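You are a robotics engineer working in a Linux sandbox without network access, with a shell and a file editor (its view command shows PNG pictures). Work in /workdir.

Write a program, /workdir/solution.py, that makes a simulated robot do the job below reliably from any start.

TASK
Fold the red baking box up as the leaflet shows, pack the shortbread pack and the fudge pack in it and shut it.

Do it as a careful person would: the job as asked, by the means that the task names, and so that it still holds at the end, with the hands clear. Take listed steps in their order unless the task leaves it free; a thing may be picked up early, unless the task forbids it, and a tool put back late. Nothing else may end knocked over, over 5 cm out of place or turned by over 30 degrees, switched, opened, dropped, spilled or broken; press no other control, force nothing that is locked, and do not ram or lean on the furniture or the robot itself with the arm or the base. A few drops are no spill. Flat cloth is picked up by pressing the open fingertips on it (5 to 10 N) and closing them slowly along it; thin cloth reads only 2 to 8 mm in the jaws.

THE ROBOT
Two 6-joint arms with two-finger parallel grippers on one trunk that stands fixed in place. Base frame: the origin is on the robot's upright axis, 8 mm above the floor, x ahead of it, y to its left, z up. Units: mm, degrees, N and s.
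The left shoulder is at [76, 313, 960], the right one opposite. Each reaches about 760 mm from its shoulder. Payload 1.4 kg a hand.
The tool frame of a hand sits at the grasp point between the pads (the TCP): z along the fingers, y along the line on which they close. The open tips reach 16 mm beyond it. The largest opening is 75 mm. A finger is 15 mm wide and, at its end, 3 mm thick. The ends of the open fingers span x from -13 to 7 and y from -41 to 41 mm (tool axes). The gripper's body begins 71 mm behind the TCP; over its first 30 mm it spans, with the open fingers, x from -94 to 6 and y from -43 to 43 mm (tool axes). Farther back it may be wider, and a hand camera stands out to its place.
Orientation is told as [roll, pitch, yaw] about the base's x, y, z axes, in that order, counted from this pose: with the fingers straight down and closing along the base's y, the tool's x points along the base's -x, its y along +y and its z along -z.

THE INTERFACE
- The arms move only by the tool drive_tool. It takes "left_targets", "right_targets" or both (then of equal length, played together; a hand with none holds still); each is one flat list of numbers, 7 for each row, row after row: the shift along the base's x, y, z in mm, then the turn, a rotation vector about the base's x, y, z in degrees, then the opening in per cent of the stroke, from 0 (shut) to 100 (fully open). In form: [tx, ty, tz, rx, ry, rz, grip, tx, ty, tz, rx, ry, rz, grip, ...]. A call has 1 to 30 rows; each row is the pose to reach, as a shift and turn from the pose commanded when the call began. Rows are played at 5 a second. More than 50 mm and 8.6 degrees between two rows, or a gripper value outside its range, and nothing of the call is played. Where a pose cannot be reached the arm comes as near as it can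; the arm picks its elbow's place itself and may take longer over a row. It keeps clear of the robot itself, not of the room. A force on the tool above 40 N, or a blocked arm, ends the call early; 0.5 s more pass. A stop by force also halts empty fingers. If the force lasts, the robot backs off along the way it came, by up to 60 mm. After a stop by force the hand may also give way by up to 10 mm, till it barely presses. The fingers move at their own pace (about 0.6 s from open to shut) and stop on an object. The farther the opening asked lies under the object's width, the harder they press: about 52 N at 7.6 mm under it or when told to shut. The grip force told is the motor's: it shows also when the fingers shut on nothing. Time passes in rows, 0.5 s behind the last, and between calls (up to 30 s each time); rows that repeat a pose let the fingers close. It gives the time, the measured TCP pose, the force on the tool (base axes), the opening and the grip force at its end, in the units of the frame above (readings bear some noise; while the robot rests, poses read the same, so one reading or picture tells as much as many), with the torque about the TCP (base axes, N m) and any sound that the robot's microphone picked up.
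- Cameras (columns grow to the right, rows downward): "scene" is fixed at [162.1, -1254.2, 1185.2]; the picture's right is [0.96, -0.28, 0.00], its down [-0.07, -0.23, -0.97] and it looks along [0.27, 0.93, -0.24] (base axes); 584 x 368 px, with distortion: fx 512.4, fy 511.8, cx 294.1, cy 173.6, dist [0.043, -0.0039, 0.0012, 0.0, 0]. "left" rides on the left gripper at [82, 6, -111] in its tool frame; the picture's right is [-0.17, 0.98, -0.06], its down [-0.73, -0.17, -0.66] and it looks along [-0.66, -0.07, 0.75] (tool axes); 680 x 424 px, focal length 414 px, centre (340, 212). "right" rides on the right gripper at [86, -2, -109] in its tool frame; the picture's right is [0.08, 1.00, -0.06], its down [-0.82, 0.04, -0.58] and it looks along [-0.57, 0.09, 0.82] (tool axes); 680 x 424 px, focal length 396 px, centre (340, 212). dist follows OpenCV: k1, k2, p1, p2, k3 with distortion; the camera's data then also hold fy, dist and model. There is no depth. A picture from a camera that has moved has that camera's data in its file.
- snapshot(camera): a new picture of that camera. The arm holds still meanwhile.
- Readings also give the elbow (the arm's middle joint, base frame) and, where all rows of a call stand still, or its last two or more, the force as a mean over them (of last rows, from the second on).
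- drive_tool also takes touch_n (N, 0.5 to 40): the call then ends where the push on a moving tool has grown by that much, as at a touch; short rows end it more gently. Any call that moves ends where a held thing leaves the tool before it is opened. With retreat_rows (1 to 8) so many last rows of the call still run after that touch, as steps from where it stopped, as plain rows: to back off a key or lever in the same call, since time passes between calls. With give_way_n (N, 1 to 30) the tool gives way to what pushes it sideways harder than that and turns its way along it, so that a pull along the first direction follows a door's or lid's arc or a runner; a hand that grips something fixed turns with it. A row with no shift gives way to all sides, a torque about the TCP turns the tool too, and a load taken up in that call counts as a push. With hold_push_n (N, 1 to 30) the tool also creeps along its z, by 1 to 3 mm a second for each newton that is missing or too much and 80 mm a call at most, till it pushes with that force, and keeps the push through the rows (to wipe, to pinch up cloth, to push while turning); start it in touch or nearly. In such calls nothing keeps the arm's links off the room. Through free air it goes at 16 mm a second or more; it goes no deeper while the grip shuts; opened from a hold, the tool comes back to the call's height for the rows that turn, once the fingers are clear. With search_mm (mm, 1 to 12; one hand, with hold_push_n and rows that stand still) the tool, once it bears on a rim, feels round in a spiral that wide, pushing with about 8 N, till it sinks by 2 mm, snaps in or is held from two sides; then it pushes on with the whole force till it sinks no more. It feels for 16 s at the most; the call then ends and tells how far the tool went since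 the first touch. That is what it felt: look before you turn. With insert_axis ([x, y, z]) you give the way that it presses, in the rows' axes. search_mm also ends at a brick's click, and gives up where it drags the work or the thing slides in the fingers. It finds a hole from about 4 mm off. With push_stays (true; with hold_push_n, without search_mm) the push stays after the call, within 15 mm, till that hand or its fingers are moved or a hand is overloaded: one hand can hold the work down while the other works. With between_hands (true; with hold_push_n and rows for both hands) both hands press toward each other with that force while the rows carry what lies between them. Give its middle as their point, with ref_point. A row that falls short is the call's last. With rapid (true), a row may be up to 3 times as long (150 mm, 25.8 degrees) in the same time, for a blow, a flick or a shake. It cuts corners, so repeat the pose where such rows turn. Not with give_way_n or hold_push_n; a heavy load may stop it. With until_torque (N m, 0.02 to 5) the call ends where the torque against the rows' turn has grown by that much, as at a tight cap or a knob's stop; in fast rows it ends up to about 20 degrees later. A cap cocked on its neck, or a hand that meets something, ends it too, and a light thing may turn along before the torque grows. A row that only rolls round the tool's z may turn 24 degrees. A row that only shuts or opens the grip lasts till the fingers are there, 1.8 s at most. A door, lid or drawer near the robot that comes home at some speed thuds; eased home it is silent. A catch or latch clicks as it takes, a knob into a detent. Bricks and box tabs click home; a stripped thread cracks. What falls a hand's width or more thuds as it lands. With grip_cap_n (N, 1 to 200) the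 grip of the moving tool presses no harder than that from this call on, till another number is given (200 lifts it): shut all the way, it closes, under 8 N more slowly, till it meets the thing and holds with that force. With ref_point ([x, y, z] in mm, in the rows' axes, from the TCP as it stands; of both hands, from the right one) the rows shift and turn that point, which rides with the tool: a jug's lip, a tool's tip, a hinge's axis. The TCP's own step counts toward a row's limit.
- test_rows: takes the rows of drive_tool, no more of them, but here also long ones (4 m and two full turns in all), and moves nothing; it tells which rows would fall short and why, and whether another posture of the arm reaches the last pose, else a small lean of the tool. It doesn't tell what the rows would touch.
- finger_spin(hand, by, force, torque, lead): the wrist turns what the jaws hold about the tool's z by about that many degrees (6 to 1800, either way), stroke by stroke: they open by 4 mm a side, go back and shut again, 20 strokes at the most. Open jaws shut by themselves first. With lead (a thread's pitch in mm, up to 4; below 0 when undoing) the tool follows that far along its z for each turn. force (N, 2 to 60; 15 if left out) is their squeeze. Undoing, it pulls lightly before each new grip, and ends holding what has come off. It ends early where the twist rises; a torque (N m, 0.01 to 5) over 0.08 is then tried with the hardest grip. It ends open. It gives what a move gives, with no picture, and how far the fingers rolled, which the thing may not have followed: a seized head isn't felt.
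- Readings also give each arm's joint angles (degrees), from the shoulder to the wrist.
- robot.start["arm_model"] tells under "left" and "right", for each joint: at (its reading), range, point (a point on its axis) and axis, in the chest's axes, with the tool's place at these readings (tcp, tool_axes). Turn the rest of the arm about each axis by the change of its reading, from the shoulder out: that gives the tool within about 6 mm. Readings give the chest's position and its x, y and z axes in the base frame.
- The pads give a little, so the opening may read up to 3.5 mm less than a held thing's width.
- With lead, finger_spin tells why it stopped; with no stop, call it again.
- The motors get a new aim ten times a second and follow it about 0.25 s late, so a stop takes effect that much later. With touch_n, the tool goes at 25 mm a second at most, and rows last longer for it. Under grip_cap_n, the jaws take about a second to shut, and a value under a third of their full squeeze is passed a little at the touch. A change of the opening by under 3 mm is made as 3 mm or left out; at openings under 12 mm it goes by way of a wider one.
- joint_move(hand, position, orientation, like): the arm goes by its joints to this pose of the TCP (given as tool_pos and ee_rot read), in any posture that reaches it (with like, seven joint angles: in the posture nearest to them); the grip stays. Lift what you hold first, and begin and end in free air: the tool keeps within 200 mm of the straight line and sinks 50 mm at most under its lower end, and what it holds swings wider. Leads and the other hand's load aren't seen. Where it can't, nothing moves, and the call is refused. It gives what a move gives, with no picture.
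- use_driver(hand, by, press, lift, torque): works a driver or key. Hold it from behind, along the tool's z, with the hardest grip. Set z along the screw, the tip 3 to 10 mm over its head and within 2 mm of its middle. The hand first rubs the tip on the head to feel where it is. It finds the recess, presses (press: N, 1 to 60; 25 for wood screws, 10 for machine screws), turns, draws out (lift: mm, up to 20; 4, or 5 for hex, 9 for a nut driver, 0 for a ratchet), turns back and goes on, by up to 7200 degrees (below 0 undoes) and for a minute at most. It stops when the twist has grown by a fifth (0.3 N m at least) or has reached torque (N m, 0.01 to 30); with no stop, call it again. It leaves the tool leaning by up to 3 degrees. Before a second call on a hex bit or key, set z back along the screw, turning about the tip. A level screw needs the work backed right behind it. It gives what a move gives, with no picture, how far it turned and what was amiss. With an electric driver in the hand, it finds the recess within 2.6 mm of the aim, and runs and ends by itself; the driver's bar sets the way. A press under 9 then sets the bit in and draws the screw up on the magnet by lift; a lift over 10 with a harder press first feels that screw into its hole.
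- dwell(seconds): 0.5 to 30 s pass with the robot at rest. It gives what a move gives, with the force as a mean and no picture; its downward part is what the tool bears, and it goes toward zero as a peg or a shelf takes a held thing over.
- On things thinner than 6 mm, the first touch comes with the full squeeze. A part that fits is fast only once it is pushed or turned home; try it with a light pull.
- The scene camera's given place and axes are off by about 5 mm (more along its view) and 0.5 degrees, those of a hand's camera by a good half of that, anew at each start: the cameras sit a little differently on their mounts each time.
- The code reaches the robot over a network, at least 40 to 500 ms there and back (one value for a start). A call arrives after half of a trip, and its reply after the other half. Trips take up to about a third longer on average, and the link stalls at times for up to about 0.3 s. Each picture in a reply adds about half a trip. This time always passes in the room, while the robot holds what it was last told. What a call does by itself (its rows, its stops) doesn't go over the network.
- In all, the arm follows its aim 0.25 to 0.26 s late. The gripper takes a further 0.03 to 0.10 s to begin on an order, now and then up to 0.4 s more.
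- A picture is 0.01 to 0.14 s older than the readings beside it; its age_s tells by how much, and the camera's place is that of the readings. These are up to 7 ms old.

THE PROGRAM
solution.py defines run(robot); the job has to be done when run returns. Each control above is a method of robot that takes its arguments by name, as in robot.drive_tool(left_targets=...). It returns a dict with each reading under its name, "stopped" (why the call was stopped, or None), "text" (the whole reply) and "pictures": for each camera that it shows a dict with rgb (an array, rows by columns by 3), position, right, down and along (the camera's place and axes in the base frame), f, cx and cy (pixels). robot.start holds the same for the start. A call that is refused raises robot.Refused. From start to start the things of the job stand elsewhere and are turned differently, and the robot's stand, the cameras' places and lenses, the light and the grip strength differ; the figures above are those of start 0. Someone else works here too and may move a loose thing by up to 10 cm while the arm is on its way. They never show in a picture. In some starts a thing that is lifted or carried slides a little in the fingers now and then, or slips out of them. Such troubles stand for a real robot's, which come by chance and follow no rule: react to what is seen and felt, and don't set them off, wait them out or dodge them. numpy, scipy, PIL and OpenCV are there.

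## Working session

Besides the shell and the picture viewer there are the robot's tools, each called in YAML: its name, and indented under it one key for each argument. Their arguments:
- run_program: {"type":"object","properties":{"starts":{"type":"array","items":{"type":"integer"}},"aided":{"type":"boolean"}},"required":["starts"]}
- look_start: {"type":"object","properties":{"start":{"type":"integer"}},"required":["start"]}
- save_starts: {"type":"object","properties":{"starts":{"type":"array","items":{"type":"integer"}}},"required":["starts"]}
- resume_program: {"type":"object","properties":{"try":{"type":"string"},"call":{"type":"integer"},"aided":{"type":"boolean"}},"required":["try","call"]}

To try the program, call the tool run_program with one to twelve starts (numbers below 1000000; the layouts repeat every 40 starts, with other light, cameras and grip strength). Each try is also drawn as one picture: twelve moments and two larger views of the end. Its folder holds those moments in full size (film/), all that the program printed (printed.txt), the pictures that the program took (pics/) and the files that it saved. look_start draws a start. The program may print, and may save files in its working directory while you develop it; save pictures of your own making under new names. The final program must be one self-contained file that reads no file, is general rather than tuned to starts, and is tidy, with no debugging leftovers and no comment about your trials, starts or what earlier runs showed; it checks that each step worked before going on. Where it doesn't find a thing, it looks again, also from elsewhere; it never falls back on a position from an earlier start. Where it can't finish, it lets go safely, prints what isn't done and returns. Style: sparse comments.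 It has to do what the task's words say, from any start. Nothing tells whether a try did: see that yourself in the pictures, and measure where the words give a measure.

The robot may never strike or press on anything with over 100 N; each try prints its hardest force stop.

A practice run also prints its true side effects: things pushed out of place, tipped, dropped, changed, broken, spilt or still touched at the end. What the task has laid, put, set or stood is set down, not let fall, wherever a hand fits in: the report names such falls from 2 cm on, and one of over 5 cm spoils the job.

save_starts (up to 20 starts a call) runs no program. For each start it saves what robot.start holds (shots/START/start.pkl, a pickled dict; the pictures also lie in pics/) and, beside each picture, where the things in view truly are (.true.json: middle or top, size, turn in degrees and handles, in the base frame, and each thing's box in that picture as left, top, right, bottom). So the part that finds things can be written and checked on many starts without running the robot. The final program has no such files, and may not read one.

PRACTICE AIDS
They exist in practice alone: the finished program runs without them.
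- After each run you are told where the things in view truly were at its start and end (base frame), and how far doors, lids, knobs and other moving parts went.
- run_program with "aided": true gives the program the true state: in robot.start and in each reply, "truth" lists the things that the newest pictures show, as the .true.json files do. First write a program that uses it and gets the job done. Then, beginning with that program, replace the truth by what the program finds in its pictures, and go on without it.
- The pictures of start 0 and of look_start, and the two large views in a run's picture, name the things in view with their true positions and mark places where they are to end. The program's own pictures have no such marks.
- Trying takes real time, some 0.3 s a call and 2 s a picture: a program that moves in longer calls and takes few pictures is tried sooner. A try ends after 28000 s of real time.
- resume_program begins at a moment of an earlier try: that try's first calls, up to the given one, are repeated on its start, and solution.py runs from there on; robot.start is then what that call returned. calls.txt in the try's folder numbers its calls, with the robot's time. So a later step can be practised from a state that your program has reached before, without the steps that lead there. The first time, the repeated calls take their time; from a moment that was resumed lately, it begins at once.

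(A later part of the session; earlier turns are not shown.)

```bash
cd /workdir && cat src/g_things.py src/h_work.py
```

```text
# ---------------------------------------------------------------- finding the blank, the table's edge and the packs

PACKS = ('shortbread', 'fudge')
PACK_HALF = np.array([67.5, 26, 10])
PACK_POINTS = level_grid(0, (66, 22), 22).reshape(-1, 3) * [1, 1.2, 0]
# The redness of the table and of the card, and the likeness that tells a pack on each.
GROUNDS = ((0., .58), (.7, .72))


def find_blank(tracker, views):
    """Sets the tracker on the flat blank; False if the views do not show it."""
    tracker.x[PLACE] = 440, 0, 742
    rough = tracker.match(views, 360, np.arange(0, 360, 5))
    x, P, best = tracker.x, tracker.P, (150, tracker.x, tracker.P)
    for place, yaw in ((rough.origin, rough.yaw), (rough.at(0, 150), rough.yaw + 180)):
        tracker.x, tracker.P = x.copy(), P.copy()
        tracker.x[PLACE], tracker.x[YAW] = place, yaw
        found = sum(tracker.follow(view) for view in views)
        if found > best[0]:
            best = (found, tracker.x, tracker.P)
    _, tracker.x, tracker.P = best
    return tracker.x is not x


class Pack:
    """A pack, by the middle of its top."""

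    def __init__(self, place, yaw, pitch=0., roll=0.):
        self.place, self.yaw, self.pitch, self.roll = np.array(place, float), yaw, pitch, roll
        self.R = spin(2, yaw) @ spin(1, pitch) @ spin(0, roll)
        self.points = self.place + PACK_POINTS @ self.R.T

    def gap_to(self, points):
        return np.linalg.norm((self.points[:, None] - points)[..., :2], axis=2).min(initial=np.inf)

    def grasp(self, way, lean, roll, shift):
        blade = way * spin(2, self.yaw) @ X
        point = self.place + self.R @ [way * shift, 0, -PACK_HALF[2]] + (5 * abs(sin(lean)) + 32 * abs(sin(roll)) - 6.5) * Z
        return Aim(point, rot((roll + way * self.roll) * blade) @ tool(blade, lean), STROKE)


def pack_pattern(kind, ground, yaw, step):
    """The redness of a pack's top and of the ground round it, and where this pattern counts."""
    along, across, _ = np.moveaxis(abs(level_grid(0, 84, step) @ spin(2, yaw)), -1, 0)

    def within(length, width):
        return np.clip(np.minimum(length - along, width - across) / step + .5, 0, 1)
    top = within(*PACK_HALF[:2])
    pattern = .6 * top - .75 * within(55.5, 16.5) if kind == 'shortbread' else -.8 * top + .65 * within(52.5, 26)
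    return pattern + ground * (1 - top), within(*PACK_HALF[:2] + 6)


def match_pack(kind, ground, view, cam, middle, reach, step, yaws):
    """The best fit of a pack's top within reach of middle, on its level: likeness, place and yaw."""
    grid = level_grid(middle, np.add(reach, 84), step)
    tone, shown = cam.top_view(view.tone, grid)
    shown = shown & (cam.top_view(view.dark, grid)[0] == 0)
    tone, best, n = tone * shown, (0., middle, 0.), round(84 / step)
    for yaw in yaws:
        pattern, mask = pack_pattern(kind, ground, yaw, step)
        count = np.maximum(correlate(shown, mask), 1)
        t, tt, p, pp, tp = (correlate(a, b * mask) / count for a, b in ((tone, 1), (tone ** 2, 1), (shown, pattern), (shown, pattern ** 2), (tone, pattern)))
        own = np.average((pattern - np.average(pattern, weights=mask)) ** 2, weights=mask)
        likeness = (tp - t * p) / np.sqrt((abs(tt - t * t) + .004) * np.maximum(pp - p * p, own)) * np.minimum(1, 1.6 * count / mask.sum())
        i, j = np.unravel_index(likeness.argmax(), likeness.shape)
        if likeness[i, j] > best[0]:
            best = (likeness[i, j], grid[i + n, j + n], yaw)
    return best


def find_pack(kind, ground, view, cam, middle, reach):
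    _, place, yaw = match_pack(kind, ground, view, cam, middle, reach, 4., np.arange(0, 180, 7.5))
    likeness, place, yaw = match_pack(kind, ground, view, cam, place, 7, 1., yaw + np.arange(-6, 6.1))
    tone, shown = cam.top_view(view.tone, place + level_grid(0, (60, 12), 6) @ spin(2, yaw).T)
    ends, label = tone[::20][shown[::20]], tone[3:-3][shown[3:-3]]
    if not len(ends) or not len(label):
        return 0., place, yaw
    contrast = np.median(ends) - np.median(label)
    return likeness * (contrast > .15 if kind == 'shortbread' else contrast < -.1 and np.median(ends) < .1), place, yaw


def fit_fallen_pack(kind, sights, middle):
    """The likeness and pose of a pack that may lean on the box or lie on top of it, from several views and their cameras."""
    pattern, mask = pack_pattern(kind, .35, 0, 3.)
    pattern, flat = pattern[mask > .5], level_grid(0, 84, 3.)[mask > .5]

    def misfit(pose):
        points, scores = (flat @ Pack(pose[:3], *pose[3:]).R.T + pose[:3])[None], []
        for view, cam in sights:
            (tone,), (shown,) = cam.top_view(view.tone, points)
            shown &= cam.top_view(view.dark, points)[0][0] == 0
            (tt, tp), (_, pp) = np.cov(tone, pattern, aweights=shown + 1e-6, bias=True)
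            scores.append(tp / np.sqrt((tt + .004) * max(pp, pattern.var())) * min(1, 1.6 * shown.mean()))
        return -np.mean(sorted(scores)[-2:])
    matches = [match_pack(kind, .35, view, cam, middle + height * Z, 110, 4., np.arange(0, 180, 7.5)) for view, cam in sights for height in (22, 42, 64)]
    guesses = sorted(([*place, yaw, *tilt] for _, place, yaw in matches for tilt in ((0, 0), (22, 0), (-22, 0), (0, 35), (0, -35))), key=misfit)
    fits = [minimize(misfit, pose, method='Nelder-Mead', tol=.05, options={'initial_simplex': pose + 8 * np.eye(7, 6)}) for pose in guesses[:8]]
    best = min(fits, key=lambda fit: fit.fun)
    return -best.fun, Pack(best.x[:3], *best.x[3:])


class Table:
    """The table's near edge, and how much each of some views looks like its bare top."""

    def __init__(self, tracker, views):
        self.level, self.looks = tracker.box.origin[2] - HALF_CARD, []
        patch = level_grid([460, 0, self.level], (100, 420), 8)
        for view in views:
            cam = tracker.camera(view)[0]
            colour = np.dstack([view.tone / .07, (view.light[..., 1] - view.light[..., 2]) / .1, view.light[..., 1] / .25])
            wood, shown = cam.top_view(colour, patch)
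            shown &= cam.top_view(view.card, patch)[0] < 0
            if shown.sum() > 100:
                self.looks.append((view, cam, colour, 1 / (1 + ((colour - np.median(wood[shown], 0)) ** 2).sum(2) / 3)))
        self.crossing, self.yaw = self.find_edge()
        self.origin, self.R = np.array([self.crossing, 0, self.level]), spin(2, self.yaw)

    def find_edge(self):
        """Where the edge crosses y = 0, and its yaw."""
        crossings, yaws, along = np.meshgrid(np.arange(130., 380, 2), np.arange(-18., 18.1, .75), np.arange(-480., 481, 20), indexing='ij')
        points = np.stack([crossings - along * sin(yaws), along * cos(yaws), 0 * along + self.level], -1).reshape(-1, along.shape[2], 3)
        score = 0
        for view, cam, colour, like in self.looks:
            near = X * np.maximum(cam.depth(points)[..., None] / cam.focal[0] * 2, 4)
            (inner, shown), (outer, _) = (cam.top_view(colour, points + s * near) for s in (1, -1))
            inside, outside = (np.mean([cam.top_view(like, points + s * (near + d * X))[0] for d in (0, 15, 40)], 0) for s in (1, -1))
            shown &= cam.sees(points - near - 40 * X) & (cam.top_view(view.card, points - near)[0] <= 0)
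            for height in (845, 920):
                shown &= (points + (cam.eye - points) * (height - self.level) / (cam.eye[2] - self.level))[..., 0] > 158
            score += (shown * np.tanh(np.linalg.norm(inner - outer, axis=2) / 1.5) * (inside - outside)).sum(1)
        return crossings[..., 0].flat[np.argmax(score)], yaws[..., 0].flat[np.argmax(score)]

    def place(self, points):
        """How far behind the edge, and how far along it."""
        return ((points - self.origin) @ self.R)[..., :2]

    def looks_bare(self, points):
        seen = [cam.top_view(like, points[None] * [1, 1, 0] + self.level * Z) for _, cam, _, like in self.looks]
        return np.mean(np.max([like * shown for like, shown in seen], 0) > .5) > .8


# ---------------------------------------------------------------- moving and looking about the box

def tool(blade, lean=0.):
    """Hand axes with the fingers' broad side toward a level direction, and the wrist leaning away from it."""
    across = np.cross(Z, blade)
    return rot(-lean * across) @ np.column_stack([-blade, across, -Z])


class Plane:
    """An upright plane in the box's frame in which the jaws open. Called, it gives an aim for the leading (+1) or trailing finger."""

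    def __init__(self, tracker, origin, ahead, blade, lean=0.):
        self.tracker, self.origin, self.axes = tracker, np.array([*origin[:2], 0.]), np.column_stack([ahead, Z, blade])
        self.R, self.hinge = tool(blade, lean), np.cross(ahead, Z)
        self.leading = np.sign(self.R[:, 1] @ ahead)

    def __call__(self, ahead, up, roll=0., width=0., finger=1, push=0., press=0., aside=0., nudge=0., tighter=0.):
        box = self.tracker.box
        return Aim(box.at(*(self.origin + self.axes @ [ahead, up, aside])), box.R @ rot(roll * self.hinge) @ self.R, width,
                   finger * self.leading, box.R @ self.axes @ [push, -press, nudge], tighter)

    def place(self, point):
        box = self.tracker.box
        return ((point - box.origin) @ box.R - self.origin) @ self.axes

    def fingertip(self, arm, finger=1):
        return self.place(arm.now(finger * self.leading).point)


# Places of the left hand's fingertips from which to look round, and the way that it faces.
LOOKOUTS = ((380, 190, -90), (340, 400, -75), (260, 460, -30), (350, 220, 60), (400, 340, 60), (420, 180, 40), (260, 170, 60))


class Worker(Rig):
    def __init__(self, robot):
        super().__init__(robot)
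        self.away, self.front_hand, self.lid_hand, self.last_view = X, 'right', 'left', None

    @property
    def level(self):
        return self.tracker.x[PLACE[2]] - HALF_CARD

    def angle(self, crease):
        return self.tracker.x[ANGLE[crease]]

    def plane(self, x, y, ahead, lean=0.):
        return Plane(self.tracker, x * self.away + y * Y, ahead, self.away, lean)

    def room(self, hand, aim):
        """Above 0 where the hand reaches this aim with ease and keeps off the trunk."""
        margin = self.tracker.joints_for(hand, aim.tip, aim.R)[1] - 5
        return min(margin, gap_to_trunk(hand_balls(hand, aim)) - 22) if margin > 0 else margin

    def first_within_reach(self, hand, aims):
        return next((aim for aim in aims if self.room(hand, aim) > 0), aims[0])

    def withdraw(self, hand, height=80.):
        """Lets up, and lifts the hand straight off."""
        arm = self.arms[hand]
        arm.extra = np.zeros(6)
        slack = (arm.aim or arm.now()).but(force=np.zeros(3))
        rise = self.level + height - slack.point[2]
        if rise > 12:
            self.move(hand, slack, slack.but(shift=10 * Z), slack.but(shift=rise * Z), step=25)
        if arm.halted:
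            self.realign(hand)

    def go(self, hand, aim):
        self.withdraw(hand)
        self.travel({hand: aim})

    def rest(self, *hands):
        for hand in sorted(hands, key=lambda hand: -self.arms[hand].p[2]):
            aim = Aim([350, 420 * SIDE[hand], self.level + 200], DOWN, STROKE)
            if np.linalg.norm(aim.tip - self.arms[hand].now().tip) > 20:
                self.withdraw(hand, 100)
                self.travel({hand: aim})

    def look_round(self, first=0):
        """Gives the hands' views from one lookout after the other."""
        for x, y, facing in LOOKOUTS[first:] + LOOKOUTS[:first]:
            for hand in HANDS:
                self.withdraw(hand, 130)
            self.travel({hand: Aim([x, y * s, self.level + 235], tool(spin(2, facing * s) @ X, 5), 0) for hand, s in SIDE.items()})
            yield [self.view(hand) for hand in HANDS]

    def look(self, hand, *creases):
        """Takes a picture into the tracker and gauges these creases in it; False if it does not show the box."""
        tracker, view = self.tracker, self.view(hand)
        self.last_view = view
        tracker.unsettle(1.5, .7, 2)
        for crease in creases:
            tracker.expect(crease, self.angle(crease), 12)
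        before = tracker.x.copy(), tracker.P.copy()
        found = tracker.follow(view)
        if creases:
            angles = [tracker.gauge(view, crease, np.arange(-24 * ('ear' in crease), 100, 3)) for crease in creases]
            tracker.x, tracker.P = before
            for crease, angle in zip(creases, angles):
                tracker.expect(crease, angle, 3)
            found = tracker.follow(view)
        return found > 0

    def approach(self, hand, aim, *creases):
        """Goes to an aim that is bound to the box and looks from there; seeks the box anew if it is gone."""
        for _ in range(3):
            before = self.tracker.box
            self.go(hand, aim)
            if not self.look(hand, *creases):
                self.seek_box(hand, *creases)
            elif np.linalg.norm(self.tracker.box.origin - before.origin) < 25:
                return
            box = self.tracker.box
            aim = aim.but(point=box.at(*(aim.point - before.origin) @ before.R), R=box.R @ before.R.T @ aim.R)
        self.go(hand, aim)

    def seek_box(self, hand, *creases):
        self.withdraw(hand, 220)
        self.tracker.unsettle(15, 5, 8)
        if not any(self.look(name, *creases) for name in (hand, OTHER[hand], 'scene')):
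            raise Unfinished('the box is lost from sight')

    def inspect(self, hand, y, *creases):
        """Gauges creases from above the box's middle line, facing the other hand."""
        facing = Y if hand == self.front_hand else -Y
        self.approach(hand, Plane(self.tracker, y * Y, X, facing)(0, 115, 0, 4, 0), *creases)

    def hold(self, hand, at, up=HALF_CARD, roll=0., width=0., press=24.):
        """Presses the box down at the plane's origin, unless the hand does so already."""
        arm = self.arms[hand]
        for k in range(4):
            if arm.aim and arm.aim.force[2] < -press / 2 and abs(at.fingertip(arm, 0) - [0, up, 0]).max() < 16:
                return
            if not k:
                self.rest(*HANDS)
            self.tracker.unsettle(3, 1.5)
            self.approach(hand, at(0, max(90, up + 45), roll, STROKE, 0))
            self.move(hand, at(0, max(70, up + 25), roll, width, 0), at(0, up + 10, roll, width, 0))
            for forces in ((0, 3, 7), (press,)):
                self.move(hand, *(at(0, up, roll, width, 0, press=force) for force in forces), step=4)
                if up < 5:
                    self.feel(hand, 0, up)
        raise Unfinished('the box cannot be held down')
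```

```bash
cd /workdir && cat src/j_fold.py; cat dev/x_drop.py; cat dev/ed.py dev/o.sh dev/tr.sh dev/env.py
```

```text
# ---------------------------------------------------------------- folding

PINCH_TILTS = (-1.7, -2., -1.2, -2.4, -1.7, -.6, -3., -2.)


def panel_length(name):
    _, point, out, outline = PANELS[name]
    return ((np.array(outline) - point) @ out).max() - 3 * (name == 'inner')


class Folder(Packer):
    def across(self, hand, name):
        """The plane across a crease that lies on the table, facing its panel's free edge."""
        _, point, out, _ = PANELS[name]
        middle, out = np.array([*point, 0.]), np.array([*out, 0.])
        blade = self.away if out[1] else Y if hand == self.front_hand else -Y
        return Plane(self.tracker, middle - blade * (50 if 'side' in name else 28 if 'wing' in name else 0), out, blade, 12)

    def lifted(self, name):
        """Whether a panel can be pushed on from outside; a low wing would take the lid up with it."""
        return self.angle(name) > (55 if 'wing' in name else 16)

    def pinch(self, hand, name, attempt, rolls=(33, 30, 27, 24)):
        """Pinches a panel's edge against a finger pressed behind its crease and rolls it up; True if it is lifted."""
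        at, arm, length = self.across(hand, name), self.arms[hand], panel_length(name)
        tilt, floor, wide = PINCH_TILTS[attempt % len(PINCH_TILTS)], HALF_CARD + 1.1, 74
        foot = start = length + 4 - wide
        if arm.halted or np.linalg.norm(at.fingertip(arm, -1) - [foot, floor + 10, 0]) > 20:
            self.approach(hand, at(foot, 80, tilt, wide, -1), *[name] * (attempt > 0))
        self.move(hand, at(foot, floor + 10, tilt, wide, -1))
        if not self.look(hand, name):
            self.withdraw(hand)
            return False
        if self.lifted(name):
            return True
        self.move(hand, at(foot, floor + 5, tilt, wide, -1))
        self.settle(hand, 2, 2, 0)
        self.move(hand, *(at(foot, floor, tilt, wide, -1, push, press) for push, press in ((0, 0), (0, 4), (-4, 23))), step=6)
        self.feel(hand, -at.leading, floor)
        arm.extra = np.zeros(6)
        foot, _, aside = at.fingertip(arm, -1)
        self.move(hand, at(foot, floor, tilt, wide, -1, -4, 23, aside))
        span = at.fingertip(arm) - at.fingertip(arm, -1)
        trim = np.clip(tilt - atan2(span[1], span[0]), -1.5, 1.5)

        def rolled(roll):
            chord = -foot * cos(roll) + np.sqrt(length ** 2 - (foot * sin(roll)) ** 2)
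            return at(foot, floor, roll + trim, chord, -1, -4.5, 23, aside, tighter=25)
        top = next((roll for roll in rolls if self.room(hand, rolled(roll)) > 0), rolls[-1])
        self.move(hand, *[rolled(tilt)] * 3, rolled(tilt + 4), rolled(top), step=7, grip_cap_n=13)
        foot, rest = at.fingertip(arm, -1)[0], min(self.angle(name) + 19 * (arm.squeeze > 4), 45)
        # Short of 60 degrees from the jaws' line, the edge would jam on the pad instead of sliding.
        if 'wing' in name and self.angle(name) > 22 and arm.width + foot * cos(top) < length * cos(60) and not arm.halted:
            self.move(hand, rolled(top).but(width=18, tighter=0), step=2, grip_cap_n=UNCAPPED)
            rest = 74
        self.move(hand, at(foot, floor, top, wide, -1, 0, 10, aside), at(foot, floor + 12, top, wide, -1, aside=aside),
                  at(start, floor + 12, 0, wide, -1), grip_cap_n=UNCAPPED)
        self.tracker.expect(name, rest, 5)
        return self.lifted(name) and not arm.halted

    def bend(self, hand, name, top, moment, press):
        """Pushes a lifted panel over to the angle top and presses it there, since the card springs back by nearly half.

        The trailing finger hooks over the free edge, so that the leading one cannot slide down the panel."""
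        at, length = self.across(hand, name), panel_length(name)
        lever, begin, raised = length - 10, np.clip(self.angle(name) - 4, 18, 80), 0

        def on(angle, force):
            width, up = np.interp(angle, (55, 90, 120), (60, 24, 13)), np.interp(angle, (90, 120), (raised, 0))
            if angle < 90:
                return at(length * cos(angle) + HALF_CARD, up + length * sin(angle) - 9, 0, width, 1, -force, -.2 * force * cos(angle))
            return at(lever * cos(angle) + HALF_CARD * sin(angle), up + lever * sin(angle) - 3 * cos(angle), 0, width, 1,
                      -force * sin(angle), -force * cos(angle))
        if at.fingertip(self.arms[hand])[1] > 40 or 'wing' in name:
            self.tracker.expect('lid', self.angle('lid'), 3 if hangs_on(name, 'lid') else .3)
            self.approach(hand, at(length * cos(begin) + 10, 80, 0, STROKE))
            raised = max(at.place(self.tracker.box.crease(name)[0])[1] - 4, 0)
            self.move(hand, at(length * cos(begin) + 10, raised + length * sin(begin) - 9, 0, 70))
        elif begin < 55:
            self.move(hand, at(length + 5, length * sin(begin) - 9, 0, 72), step=6)
        if begin < 55:
            self.move(hand, on(begin, 0), on(begin + 12, 2), on(55, moment / length), on(65, moment / length), step=6)
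            self.settle(hand, 3, 1)
        for angles in ((80, 90, 102), (112, 122), (135,)):
            if angles[0] <= top:
                self.move(hand, *(on(min(angle, top), moment / lever * np.clip((angle - begin) / 60, 0, 1)) for angle in angles), step=5)
                self.settle(hand, 3, 3)
        if top > 135:
            self.move(hand, on(min(top, 155), moment / lever), on(top, moment / lever), step=4)
        if press:
            self.move(hand, on(top, 0).but(force=at(0, 0, push=-14 * sin(top), press=press).force))
        self.arms[hand].extra = np.zeros(6)
        self.move(hand, *(on(angle, 2.5) for angle in (160, 135) if angle < top), at(0, length - 8, 0, 30), at(24, length - 8, 0, 60), at(24, 80, 0, 60))

    def fold_up(self, hand, name, enough, bends, lookout, hold):
        """Raises a lying panel till it rests at enough degrees; bends holds top, moment, press and the rest angle that they give."""
        done = []

        def attempt(k):
            hold()
            if not self.lifted(name) and not self.pinch(hand, name, k):
                return False
            *recipe, rest = bends[min(len(done), len(bends) - 1)]
            self.bend(hand, name, *recipe)
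            ears = [ear for ear in CREASES if PANELS[ear][0] == name]
            for crease in (name, *ears):
                self.tracker.expect(crease, rest if crease == name else -24, 10)
            if lookout:
                self.inspect(hand, lookout, name)
            else:
                self.approach(hand, self.across(hand, name)(24, 80, 0, 60), name)
            if self.angle(name) > rest - 25:
                done.append(k)
            return self.angle(name) > enough - min(len(done) - 1, 4)
        self.insist(attempt, 24, f'the {name} does not stand up')

    def hold_base(self, hand, press=24.):
        y, facing, roll = (72, -Y, 28) if hand == self.lid_hand else (-20, Y, 20)
        if self.angle('left back ear') > 45:
            y = min(y, 42)
        self.hold_in_place(hand, self.plane(-15, y, facing), HALF_CARD, roll, 0, press)

    def hold_back(self):
        self.hold_in_place(self.front_hand, self.plane(0, 80, Y, 10), 2.5, 0, 70)

    def hold_in_place(self, *hold):
        for _ in range(3):
            self.hold(*hold)
            if self.in_place(22, 8):
                return
            self.rest(*HANDS)
            self.arrange()
        raise Unfinished('the box does not stay in its place')

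    def fold_sides(self):
        for name in ('right side', 'left side'):
            self.fold_up(self.front_hand, name, 83, ((153, 195, 25, 86), (156, 195, 28, 88)), -115, lambda: self.hold_base(self.lid_hand))

    def turn_ear(self, hand, name):
        """Sweeps an ear in with the shut fingers, then squeezes it against its wall."""
        _, (x, y), _, _ = PANELS[name]
        plane = Plane(self.tracker, (0, 0), -np.sign(x) * X, -np.sign(y) * Y, 38)

        def at(x, y, z, width, roll=0, finger=1, push=0., nudge=0.):
            return plane(-x, z, roll, width, finger, push, aside=-y, nudge=nudge)
        self.approach(hand, at(50, 126, 80, STROKE))
        self.move(hand, at(114, 62, 66, 0, 2), at(110, 62, 14, 0, 6))
        self.move(hand, at(106, 95, 12, 0, 8), at(92, 120, 12, 0, 15, 1, 1), at(74, 120, 12, 0, 15, 1, 1.5), at(61, 112, 12, 0, 15, 1, 1, .6),
                  at(56, 100, 12, 0, 15, 1, .3, 1), step=5)
        self.move(hand, at(58, 101, 18, 20), at(58, 101, 18, 62), at(56, 82, 18, 62, 0, 1, 0, 1), at(63, 66, 18, 52, 0, 1, -.5, 1), step=5)
        self.move(hand, *(at(88.5, 58, 18, width, 0, -1) for width in (26, 9, 9)), step=4)
        self.move(hand, at(88.5, 56, 18, STROKE, 0, -1), step=6)
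        self.move(hand, at(100, 56, 18, STROKE, 0, -1), at(100, 50, 80, STROKE, 0, -1))
        self.tracker.expect(name, 92, 6)

    def turn_ears(self, end):
        hand, lookout, press = (self.lid_hand, 115, 18) if end == 'back' else (self.front_hand, -115, 24)
        ears = [f'right {end} ear', f'left {end} ear']

        def attempt(k):
            self.hold_base(OTHER[hand], press)
            for ear in ears:
                if self.angle(ear) < (87.5 - k if k else 70):
                    self.turn_ear(hand, ear)
            self.inspect(hand, lookout, *ears)
            return min(map(self.angle, ears)) >= 86.5 - k
        self.insist(attempt, 6, f'the {end} ears do not stay in')

    def fold_ears(self):
        self.turn_ears('back')
        self.turn_ears('front')

    def raise_front(self, hand, at):
        """Gets under the inner wall's lifted edge and swings it up together with the front wall."""
        def under(angle, radius):
            return at(-radius * cos(angle) - 3 * sin(angle), radius * sin(angle), 42 - angle / 5, 0, 1, 2 * sin(angle) + .5 * cos(angle), -2.6 * cos(angle))
        if at.fingertip(self.arms[hand])[1] > 40:
            self.approach(hand, at(-115, 110, 42, STROKE))
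        self.move(hand, at(-115, 30, 42))
        self.move(hand, at(-115, 4, 42), at(-113, .5, 42, press=2), at(-91, .5, 42, push=1.5, press=1), step=5)
        self.move(hand, *(under(angle, np.interp(angle, (10, 60), (89, 78))) for angle in (10, 20, 30, 45, 60, 75)), under(99, 82), step=8)
        for name, angle in (('front', 87), ('rim', 12), ('inner', 17)):
            self.tracker.expect(name, angle, 8)

    def roll_in(self, hand, at, again):
        """Rolls the rim and the inner wall over the ears, while the trailing finger backs the front wall."""
        def over(angle, radius=34., roll=22):
            ahead = radius * sin(angle) - 3 * cos(angle)
            return at(ahead + 2.6, 48 + radius * cos(angle), roll, ahead + .7 * roll, 1, 5 * cos(angle + 15), 5 * sin(angle + 15))
        if again:
            self.approach(hand, at(-42, 75, 35, 60, -1))
            self.move(hand, at(-42, 30, 35, 55, -1), at(-25, 30, 35, 55, -1, 1), at(-2, 30, 35, 52, -1, 5.5), step=6)
        else:
            self.move(hand, over(30, 31), over(45, 31), over(60, 31), over(75, 32), step=4)
        self.move(hand, over(90), over(105), over(120), over(135, roll=10), step=4)
        self.move(hand, at(25.6, 20, 0, 29, 1, -1, 5), step=4)
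        self.move(hand, *[at(19.6, 18, 0, 19, press=4)] * 2, grip_cap_n=15)
        self.move(hand, at(25.6, 9, 0, 28, press=3), step=4)
        for cap in (20, 30, 40, UNCAPPED):
            if self.arms[hand].width > 12:
                self.move(hand, *[at(4, 8)] * 3, step=30, grip_cap_n=cap)
        # The tabs find their slots only under a light squeeze, with the inner finger drawing them down.
        for cap in (25, 15, 9):
            self.move(hand, *[at(4, 7, -6, press=8)] * 3, grip_cap_n=cap)
        self.move(hand, at(21.6, 16, 0, 36), at(21.6, 66, 0, 36), grip_cap_n=UNCAPPED)
        for name, angle in (('front', 90), ('rim', 80), ('inner', 100), ('left side', 89), ('right side', 89)):
            self.tracker.expect(name, angle, 6)

    def seat(self, hand):
        """Presses on the rim till both tabs have clicked home."""
        at = Plane(self.tracker, -87 * Y, X, Y)
        self.approach(hand, at(0, 85, 0, STROKE, 0))
        for x in (0, 48, -48):
            self.move(hand, at(x, 64))
            self.move(hand, *(at(x, 50, press=press) for press in (0, 3, 22)), step=4)
            self.move(hand, at(x, 50), at(x, 64), step=6)
            if self.clicks != 1:
                break
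        return self.clicks >= 2

    def fold_front(self):
        hand, at = self.front_hand, self.plane(0, -91.6, Y)

        def roll(k):
            self.hold_base(self.lid_hand)
            if self.angle('front') < 30 and not self.pinch(hand, 'inner', k, (30, 27, 24)):
                return False
            self.raise_front(hand, at)
            if self.look(hand, 'front') and self.angle('front') < 45:
                self.tracker.expect('rim', 2, 5)
                self.inspect(hand, -170, 'front', 'inner')
                return False
            self.roll_in(hand, at, False)
            return True

        def lock(k):
            self.hold_base(self.lid_hand)
            if k:
                self.roll_in(hand, at, True)
            return self.seat(hand)
        self.clicks = 0
        self.insist(roll, 14, 'the front wall cannot be raised')
        self.insist(lock, 6, 'the front wall does not lock')
        for name in ('front', 'rim', 'inner'):
            self.tracker.expect(name, 89.5, 1)

    def lift_lid(self, hand, top, end):
        """Takes the lid by its flap, lifts it till the back wall stands at the angle top, and lets go at the angle end."""
        at, back, fresh = self.plane(0, 91.6, -Y, 25), self.angle('back'), top > 80

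        def grip(angle, width, depth=24., pull=0., short=0.):
            flap = np.clip(self.angle('flap') - 10, 35 - angle, 104 - angle) if fresh else min(self.angle('flap') + 2, 126 - angle)
            ahead, up, _ = at.place(self.tracker.box.folded({'back': angle, 'lid': 0, 'flap': flap}).at(0, 312.5 + depth, 0, 'flap'))
            return at(ahead - short, max(up, 17.5), 90 - angle - flap, width, 0, -pull * cos(angle + 15), -pull * sin(angle + 15))
        self.approach(hand, grip(back, STROKE, 110), 'flap')
        short = np.clip(44 - self.angle('flap'), 0, 22)
        self.move(hand, grip(back, 36, 55, 0, short))
        self.move(hand, grip(back, 36, 26, 0, short), grip(back, 36), step=6)
        self.close_on(hand, grip(back + 2, 0), 14)
        # The pull keeps the lid in line with the back wall till the wall's own crease has given way.
        self.move(hand, *(grip(max(angle, back), 0, pull=5 * fresh) for angle in (10, 24, 38)), step=14)
        self.move(hand, *(grip(angle, 0, pull=2.5 * fresh) for angle in np.linspace(50, top, 3)), step=16)
        self.move(hand, *(grip(angle, 0) for angle in np.linspace(top, end, 4)[1:]), step=18)
        self.move(hand, grip(end, 50), grip(end, 50, 75), grip_cap_n=UNCAPPED)
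        self.tracker.expect('lid', 0, 3)

    def fold_back(self):
        """Stands the back wall up with the lid, then lays it down again to get at the wings."""
        hand, at = self.lid_hand, self.plane(0, 91.6, -Y, 8)

        def upon(angle, force):
            return at(-200 * cos(angle), 200 * sin(angle) + HALF_CARD, .3 * angle, 0, 1, -force * sin(angle), force * cos(angle))

        def attempt(k):
            self.hold_base(self.front_hand)
            if not self.lifted('flap') and not self.pinch(hand, 'flap', k):
                return False
            self.lift_lid(hand, 95, 36)
            self.tracker.expect('back', 31, 10)
            self.approach(hand, at(-165, 235, 16), 'back')
            raised = self.angle('back') > 22
            self.move(hand, upon(55, 0), *(upon(angle, .8) for angle in (45, 30, 15, 0)), upon(0, 10), step=16)
            self.tracker.expect('back', 0, .5)
            self.tracker.expect('lid', 0, 2)
            return raised
        # An ear that stands out over the crease would wedge the wall.
        self.turn_ears('back')
        self.insist(attempt, 14, 'the back wall cannot be raised')

    def fold_wings(self):
        hand = self.lid_hand
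        self.withdraw(hand)
        self.fold_up(hand, 'flap', 45, ((112, 185, 0, 60),), None, lambda: self.hold_base(self.front_hand))
        for name in ('right wing', 'left wing'):
            self.fold_up(hand, name, 89, ((174, 190, 10, 93), (177, 190, 16, 95)), 320, self.hold_back)

    def on_lid(self, at, angle, radius, roll, moment=0., width=0., finger=1, above=0.):
        return at(radius * sin(angle) - 3 * cos(angle), 48 + radius * cos(angle) + HALF_CARD * sin(angle) + above, roll, width, finger,
                  moment / radius * cos(angle), moment / radius * sin(angle))

    def swing_lid(self, hand, at):
        def under(angle, radius=195.):
            return at(-radius * cos(angle) - 3 * sin(angle), radius * sin(angle), 50 - angle / 10, 0, 1, angle / 100 * sin(angle), -angle / 100 * cos(angle))
        self.move(hand, at(-268, 8, 50), step=18)
        self.move(hand, under(2, 212), under(10, 205), under(20), under(30))
        self.move(hand, *map(under, (45, 60, 75, 90)), step=16)
        self.move(hand, *(self.on_lid(at, angle, 148, 41 - angle / 5, 180) for angle in (15, 30, 45)), step=10)
        self.move(hand, self.on_lid(at, 60, 148, 29, 180), step=6)
        self.tracker.expect('back', 90, 2)
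        self.tracker.expect('lid', 60, 4)

    def tuck(self):
        """One hand backs the box; the other stands astride the lid's front crease, curls the flap in and presses the lid home."""
        front, back, at = self.front_hand, self.lid_hand, self.plane(0, 91.6, -Y)
        arm = self.arms[front]

        def astride(lid, flap, depth, pull, press):
            box = self.tracker.box.folded({'back': 88, 'lid': lid, 'flap': flap})
            rear = at.place(box.at(0, 267.5, -HALF_CARD, 'lid'))
            span = at.place(box.at(0, 312.5 + depth, -HALF_CARD, 'flap')) - rear
            return at(*rear[:2], atan2(span[1], span[0]), np.linalg.norm(span), -1, -pull, press)

        def sinks(*aims):
            self.move(front, *aims, step=4)
            arm.extra = np.zeros(6)
            return arm.now(aims[-1].finger).point[2] < aims[-1].point[2] + 7 and arm.squeeze < 10

        def curl(pull):
            self.move(front, *(astride(72, flap, 28, share * pull, 1.4) for flap, share in ((40, 0), (60, 0), (80, .5), (95, .83), (108, 1))), step=4)
            self.settle(front, 3)
            return sinks(astride(82, 108, 28, pull, 2)) and sinks(astride(84, 95, 18, 1, 2), astride(86, 80, 6, 0, 2))
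        self.move(back, self.on_lid(at, 69, 105, 40, 180), step=8)
        self.tracker.expect('lid', 71, 4)
        self.move(front, at(232, 130, -20, 74), self.on_lid(at, 70, 141, -20, 0, 74, -1, 40))
        self.look(front)
        self.move(front, self.on_lid(at, 70, 141, -20, 90, 74, -1), step=6)
        self.move(back, self.on_lid(at, 55, 100, 40), at(-33, 70, 20), at(-20, 20, 5), at(-12, 8, 5))
        self.move(back, at(-12, -HALF_CARD, 5), at(-12, -HALF_CARD, 5, push=2, press=16), step=4)
        if not any(map(curl, (3, 2.5, 3.5))):
            raise Blocked('the flap does not go in')
        self.move(front, self.on_lid(at, 89, 128, 8, 200, 45, -1), step=4)
        self.settle(front, 2, 3, 10)
        self.move(front, self.on_lid(at, 89, 128, 8, 0, 45, -1), self.on_lid(at, 90, 150, -10, 0, STROKE, -1, 90))
        self.move(back, at(-12, -HALF_CARD, 5), at(-24, 10, 15), at(-80, 110, 20))
        for name, angle in (('back', 88), ('lid', 90), ('flap', 89)):
            self.tracker.expect(name, angle, 3)

    def shut(self):
        hand, at, rim = self.lid_hand, self.plane(0, 91.6, -Y, 8), self.plane(0, -88, Y)

        def swing(k):
            self.hold(self.front_hand, rim, 51, 30, 0, 10)
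            if self.angle('back') < (3.5 if k else 20):
                self.lift_lid(hand, 66, 20)
            self.approach(hand, at(-280, 140, 42, STROKE), 'back')
            if self.angle('back') < 3.5:
                return False
            self.swing_lid(hand, at)
            self.move(self.front_hand, rim(0, 51, 30), rim(-50, 71, 30))
            return True

        def attempt(_):
            self.rest(hand)
            if self.angle('back') + self.angle('lid') < 145:
                self.insist(swing, 5, 'the lid cannot be lifted')
            else:
                self.go(self.front_hand, at(232, 130, -20, 74))
                self.go(hand, self.on_lid(at, 30, 120, 40))
                self.move(hand, self.on_lid(at, 50, 110, 40, 100))
            self.tuck()
            return self.looks_shut()
        self.insist(attempt, 5, 'the lid does not stay shut')

    def looks_shut(self):
        self.inspect(self.front_hand, -125, 'lid')
        if any(self.spot(kind, [self.last_view], self.tracker.box.origin, 70) for kind in PACKS):
            self.tracker.expect('back', 48, 8)
            self.tracker.expect('lid', 35, 12)
        return self.angle('back') + self.angle('lid') > 170

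    def pack(self):
        self.rest(*HANDS)
        self.tracker.unsettle(3, 1.5)
        self.tracker.expect('back', 1, 2)
        for kind, y in zip(sorted(PACKS, key=lambda kind: self.locate(kind).place[1] * self.away[0]), (-29, 39)):
            self.pack_in(kind, y)


def run(robot):
    job = Folder(robot)
    steps = [('find the things', job.survey), ('make room', job.arrange), ('raise the side walls', job.fold_sides),
             ('turn the ears in', job.fold_ears), ('lock the front wall', job.fold_front), ('raise the back wall', job.fold_back),
             ('fold the wings and the flap', job.fold_wings), ('pack the box', job.pack), ('shut the lid', job.shut)]
    try:
        while steps:
            steps[0][1]()
            steps.pop(0)
    except (Unfinished, robot.Refused) as reason:
        print(f'Stopped: {reason}. Not done: {", ".join(name for name, _ in steps)}.')
    try:
        job.let_go()
    except (Unfinished, robot.Refused) as reason:
        print(f'Stopped: {reason}. Not done: take the hands clear.')

def circle(s,hand,point):
    out=unit((point-shoulder(hand))*[1,1,0])
    for turn in (-70,0,70):
        blade=spin(2,turn)@out
        for back in range(0,200,20):
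            aim=Aim([*(point-30*blade-back*out)[:2],s.level+150],tool(blade),STROKE)
            if s.room(hand,aim)>0: break
        s.go(hand,aim); s.look(hand); yield s.last_view
def pack(s):
    rng=np.random.default_rng(SEED); s.rest(*HANDS); s.tracker.unsettle(3,1.5); s.tracker.expect('back',1,2)
    for kind,y in zip(sorted(PACKS,key=lambda kind:s.locate(kind).place[1]*s.away[0]),(-29,39)):
        held=s.pick(kind) or s.pick(kind); home=s.packs[kind]; hand,(way,lean,_,_)=held
        for n in range(6):
            b=s.tracker.box; berth=Pack(b.at(0,y,21.5),b.yaw).grasp(s.away[0],lean,0,0); start=home.grasp(way,lean,0,0)
            d=rng.uniform(15,170); f=1-d/np.linalg.norm(berth.point-start.point)
            if not s.carry(hand,start.toward(berth,f),66): break
            s.move(hand,*[s.arms[hand].aim.but(width=60,tighter=0)]*2,grip_cap_n=200); s.withdraw(hand,150)
            i=len(s.log); list(circle(s,hand,s.arms[hand].now().point)); t=s.robot.T[kind+' pack']
            both(s.robot.calls,'drop#%d'%i,kind,'d=%.0f'%d,inbox(s,kind))
            c=np.array(t['centre'])-s.tracker.box.R@s.off()[:3]; p=Pack(c+[0,0,10],t['yaw']); plan=s.best_grasp(p,None,[hand]); lean=plan[1][1]
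            aim=p.grasp(*plan[1]); s.travel({hand:aim.but(shift=70*Z)}); s.move(hand,aim,step=7); s.close_on(hand,aim.but(width=52,tighter=30),10)
            if not s.holds_pack(hand): both('no hold %.0f'%s.arms[hand].width); s.move(hand,aim,grip_cap_n=200); break
        else:
            s.carry(hand,berth,66); s.set_down(hand,Pack(b.at(0,y,21.5),b.yaw).grasp(s.away[0],lean,0,0))
        s.rest(hand)
DevJob.pack=pack
import glob
def sub(old,new,count=1):
    hits=[f for f in sorted(glob.glob('/workdir/src/*.py'))+['/workdir/dev/hx.py'] if old in open(f).read()]
    assert len(hits)==1,(hits,old[:80])
    s=open(hits[0]).read(); assert count==0 or s.count(old)==count,(s.count(old),old[:80])
    open(hits[0],'w').write(s.replace(old,new))
def redef(new):
    """replace the method/function with the same name as the first def in new"""
    import re
    m=re.match(r'\n*( *)def (\w+)\(',new); ind,name=m.groups(); new=new.strip('\n')+'\n'
    hits=[f for f in sorted(glob.glob('/workdir/src/*.py')) if re.search(r'^%sdef %s\('%(ind,name),open(f).read(),re.M)]
    assert len(hits)==1,(hits,name)
    L=open(hits[0]).read().split('\n'); idx=[i for i,l in enumerate(L) if l.startswith('%sdef %s('%(ind,name))]; assert len(idx)==1,name
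    i=idx[0]; j=i+1
    while j<len(L) and (not L[j].strip() or L[j].startswith(ind+' ')): j+=1
    while not L[j-1].strip(): j-=1
    open(hits[0],'w').write('\n'.join(L[:i]+new.rstrip('\n').split('\n')+L[j:]))
def drop(name,ind='    '):
    redef('%sdef %s():\n%s    @@'%(ind,name,ind)); sub('%sdef %s():\n%s    @@\n\n'%(ind,name,ind)+'\n'*(not ind),'')
#!/bin/bash
# o.sh N: out.txt of the last N runs, without the routine lines
date +%d_%T
for d in $(ls -d /workdir/runs/* | tail -${1:-1}); do echo -n "== $(basename $d): "; cut -c1-${2:-110} $d/out.txt | grep -Ev "turn_ear ...=(8[6-9]|9[0-5])|raise_front front=(8[4-9]|90)|roll_in front=90 rim=(7[6-9]|8.)|heard: click, click|seat front=89 rim=(88|89|90) .*c2|pack_in \(-?[0-5] (-2[5-9]|-3[0-3]|3[6-9]|4[0-3]) 1[12] |pick .*\)$| fold_back back|lift_lid back=(.|29|3[0-2]) lid=-?[01] |swing_lid back=9[01] lid=(5[89]|6[012])|tuck back=(8[6-9]|9[01]) lid=9[0-4] flap=8[5-9]|pinch [0-2]\+|pinch 0-|pinch [12]-.W=[234].|pinch 3\+.W=[67]|bend .S=(7[5-9]|8.)|bend .W=9.|bend flap=(5[5-9]|6[0-5])" | sed -E 's/^[0-9]+ (pinch|bend) //; s/  +/ /g; s/-0\b/0/g; s/^0 survey //' | tr '\n' '|' | sed 's/|  */|/g'; echo; done
#!/bin/bash
# tr.sh RUN from to [exclude regex]
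awk -v a=$2 -v b=$3 '$1!=">>" && $1>=a && $1<=b' /workdir/runs/$1/trace.txt | grep -Ev "${4:-zzzz}" | sed 's/-0\b/0/g; s/ r(0 0 0)//; s/ F(0 0 0)//; s/  */ /g; s/:[0-9]*\([0-9][0-9]\) /:\1 /' | cut -c1-170
import glob,pickle,sys,json
for _f in sorted(glob.glob('/workdir/src/*.py')): exec(compile(open(_f).read(),_f,'exec'))
exec(open('/workdir/dev/hx.py').read()); from builtins import print
def rundir(n=''): return sorted(glob.glob('/workdir/runs/%s*'%n))[-1]
def runlog(n=''): return pickle.load(open(rundir(n)+'/log.pkl','rb'))
def mkview(e):
    p=dict(e['pic']); p['rgb']=cv2.imdecode(p['rgb'],1); c=Camera(p); c.eye=e['eye']; return View(e['name'],c,e['q'],e['load'])
def overlay(v,t,sc=1):
    im=cv2.resize(np.ascontiguousarray(v.cam.pic['rgb'][:,:,::-1]),None,fx=sc,fy=sc,interpolation=cv2.INTER_AREA)
    if t is not None:
        i,P,uv,n=v.rims(t.camera(v)[0],t.box); m,f=v.search(uv,n,3)
        for u,ok in zip(uv,f&(abs(m)<1.5)): cv2.circle(im,tuple(np.round((u+.5)*sc-.5).astype(int).tolist()),1,(0,255,0) if ok else (255,60,0),-1)
    return im
def sheet(ims,cols,out='/workdir/dev/a.png'):
    h=max(i.shape[0] for i in ims); w=max(i.shape[1] for i in ims); S=np.zeros((h*-(-len(ims)//cols),w*min(cols,len(ims)),3),np.uint8)
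    for k,i in enumerate(ims): S[k//cols*h:k//cols*h+i.shape[0],k%cols*w:k%cols*w+i.shape[1]]=i
    cv2.imwrite(out,S)
def shot(s):
    T={}
    for c in ('scene','left','right'):
        for t in json.load(open(f'/workdir/shots/{s}/pics/000_{c}.true.json'))['things']: T[t['name'].replace('red baking box ','').replace('red baking ','')]=t
    return pickle.load(open(f'/workdir/shots/{s}/start.pkl','rb')),T
def truepose(T):
    c=np.array(T['box']['centre']); L={'lid flap':(0,332.2),'lid':(0,226.3),'inner wall':(0,-170),'left lid wing':(-100.7,229.5),'right lid wing':(100.7,229.5),'box':(0,0),'wall top':(0,-143.1),'front wall':(0,-115.7),'back wall':(0,115.7),'left side':(-110.7,0),'right side':(110.7,0)}
    a=np.array([complex(*L[k]) for k in L if k in T]); b=np.array([complex(*T[k]['centre'][:2]) for k in L if k in T])
    r=((b-b.mean())*np.conj(a-a.mean())).sum(); r/=abs(r); o=b.mean()-r*a.mean()
    return np.array([o.real,o.imag,(sum(T['box']['foot_top_z'])+c[2])/3]),np.degrees(np.angle(r))
FLAT_=dict.fromkeys(CREASES,0)
def startviews(st): return [View(c,Camera(st['pictures'][c]),inverse(c,np.array(st[c+'_tool_pos']),from_rpy(st[c+'_ee_rot']))[0] if c!='scene' else None) for c in ('scene','left','right')]
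def found(s):
    t=Tracker(); t.x,t.P=pickle.load(open('/workdir/dev/found.pkl','rb'))[s]; return t
```

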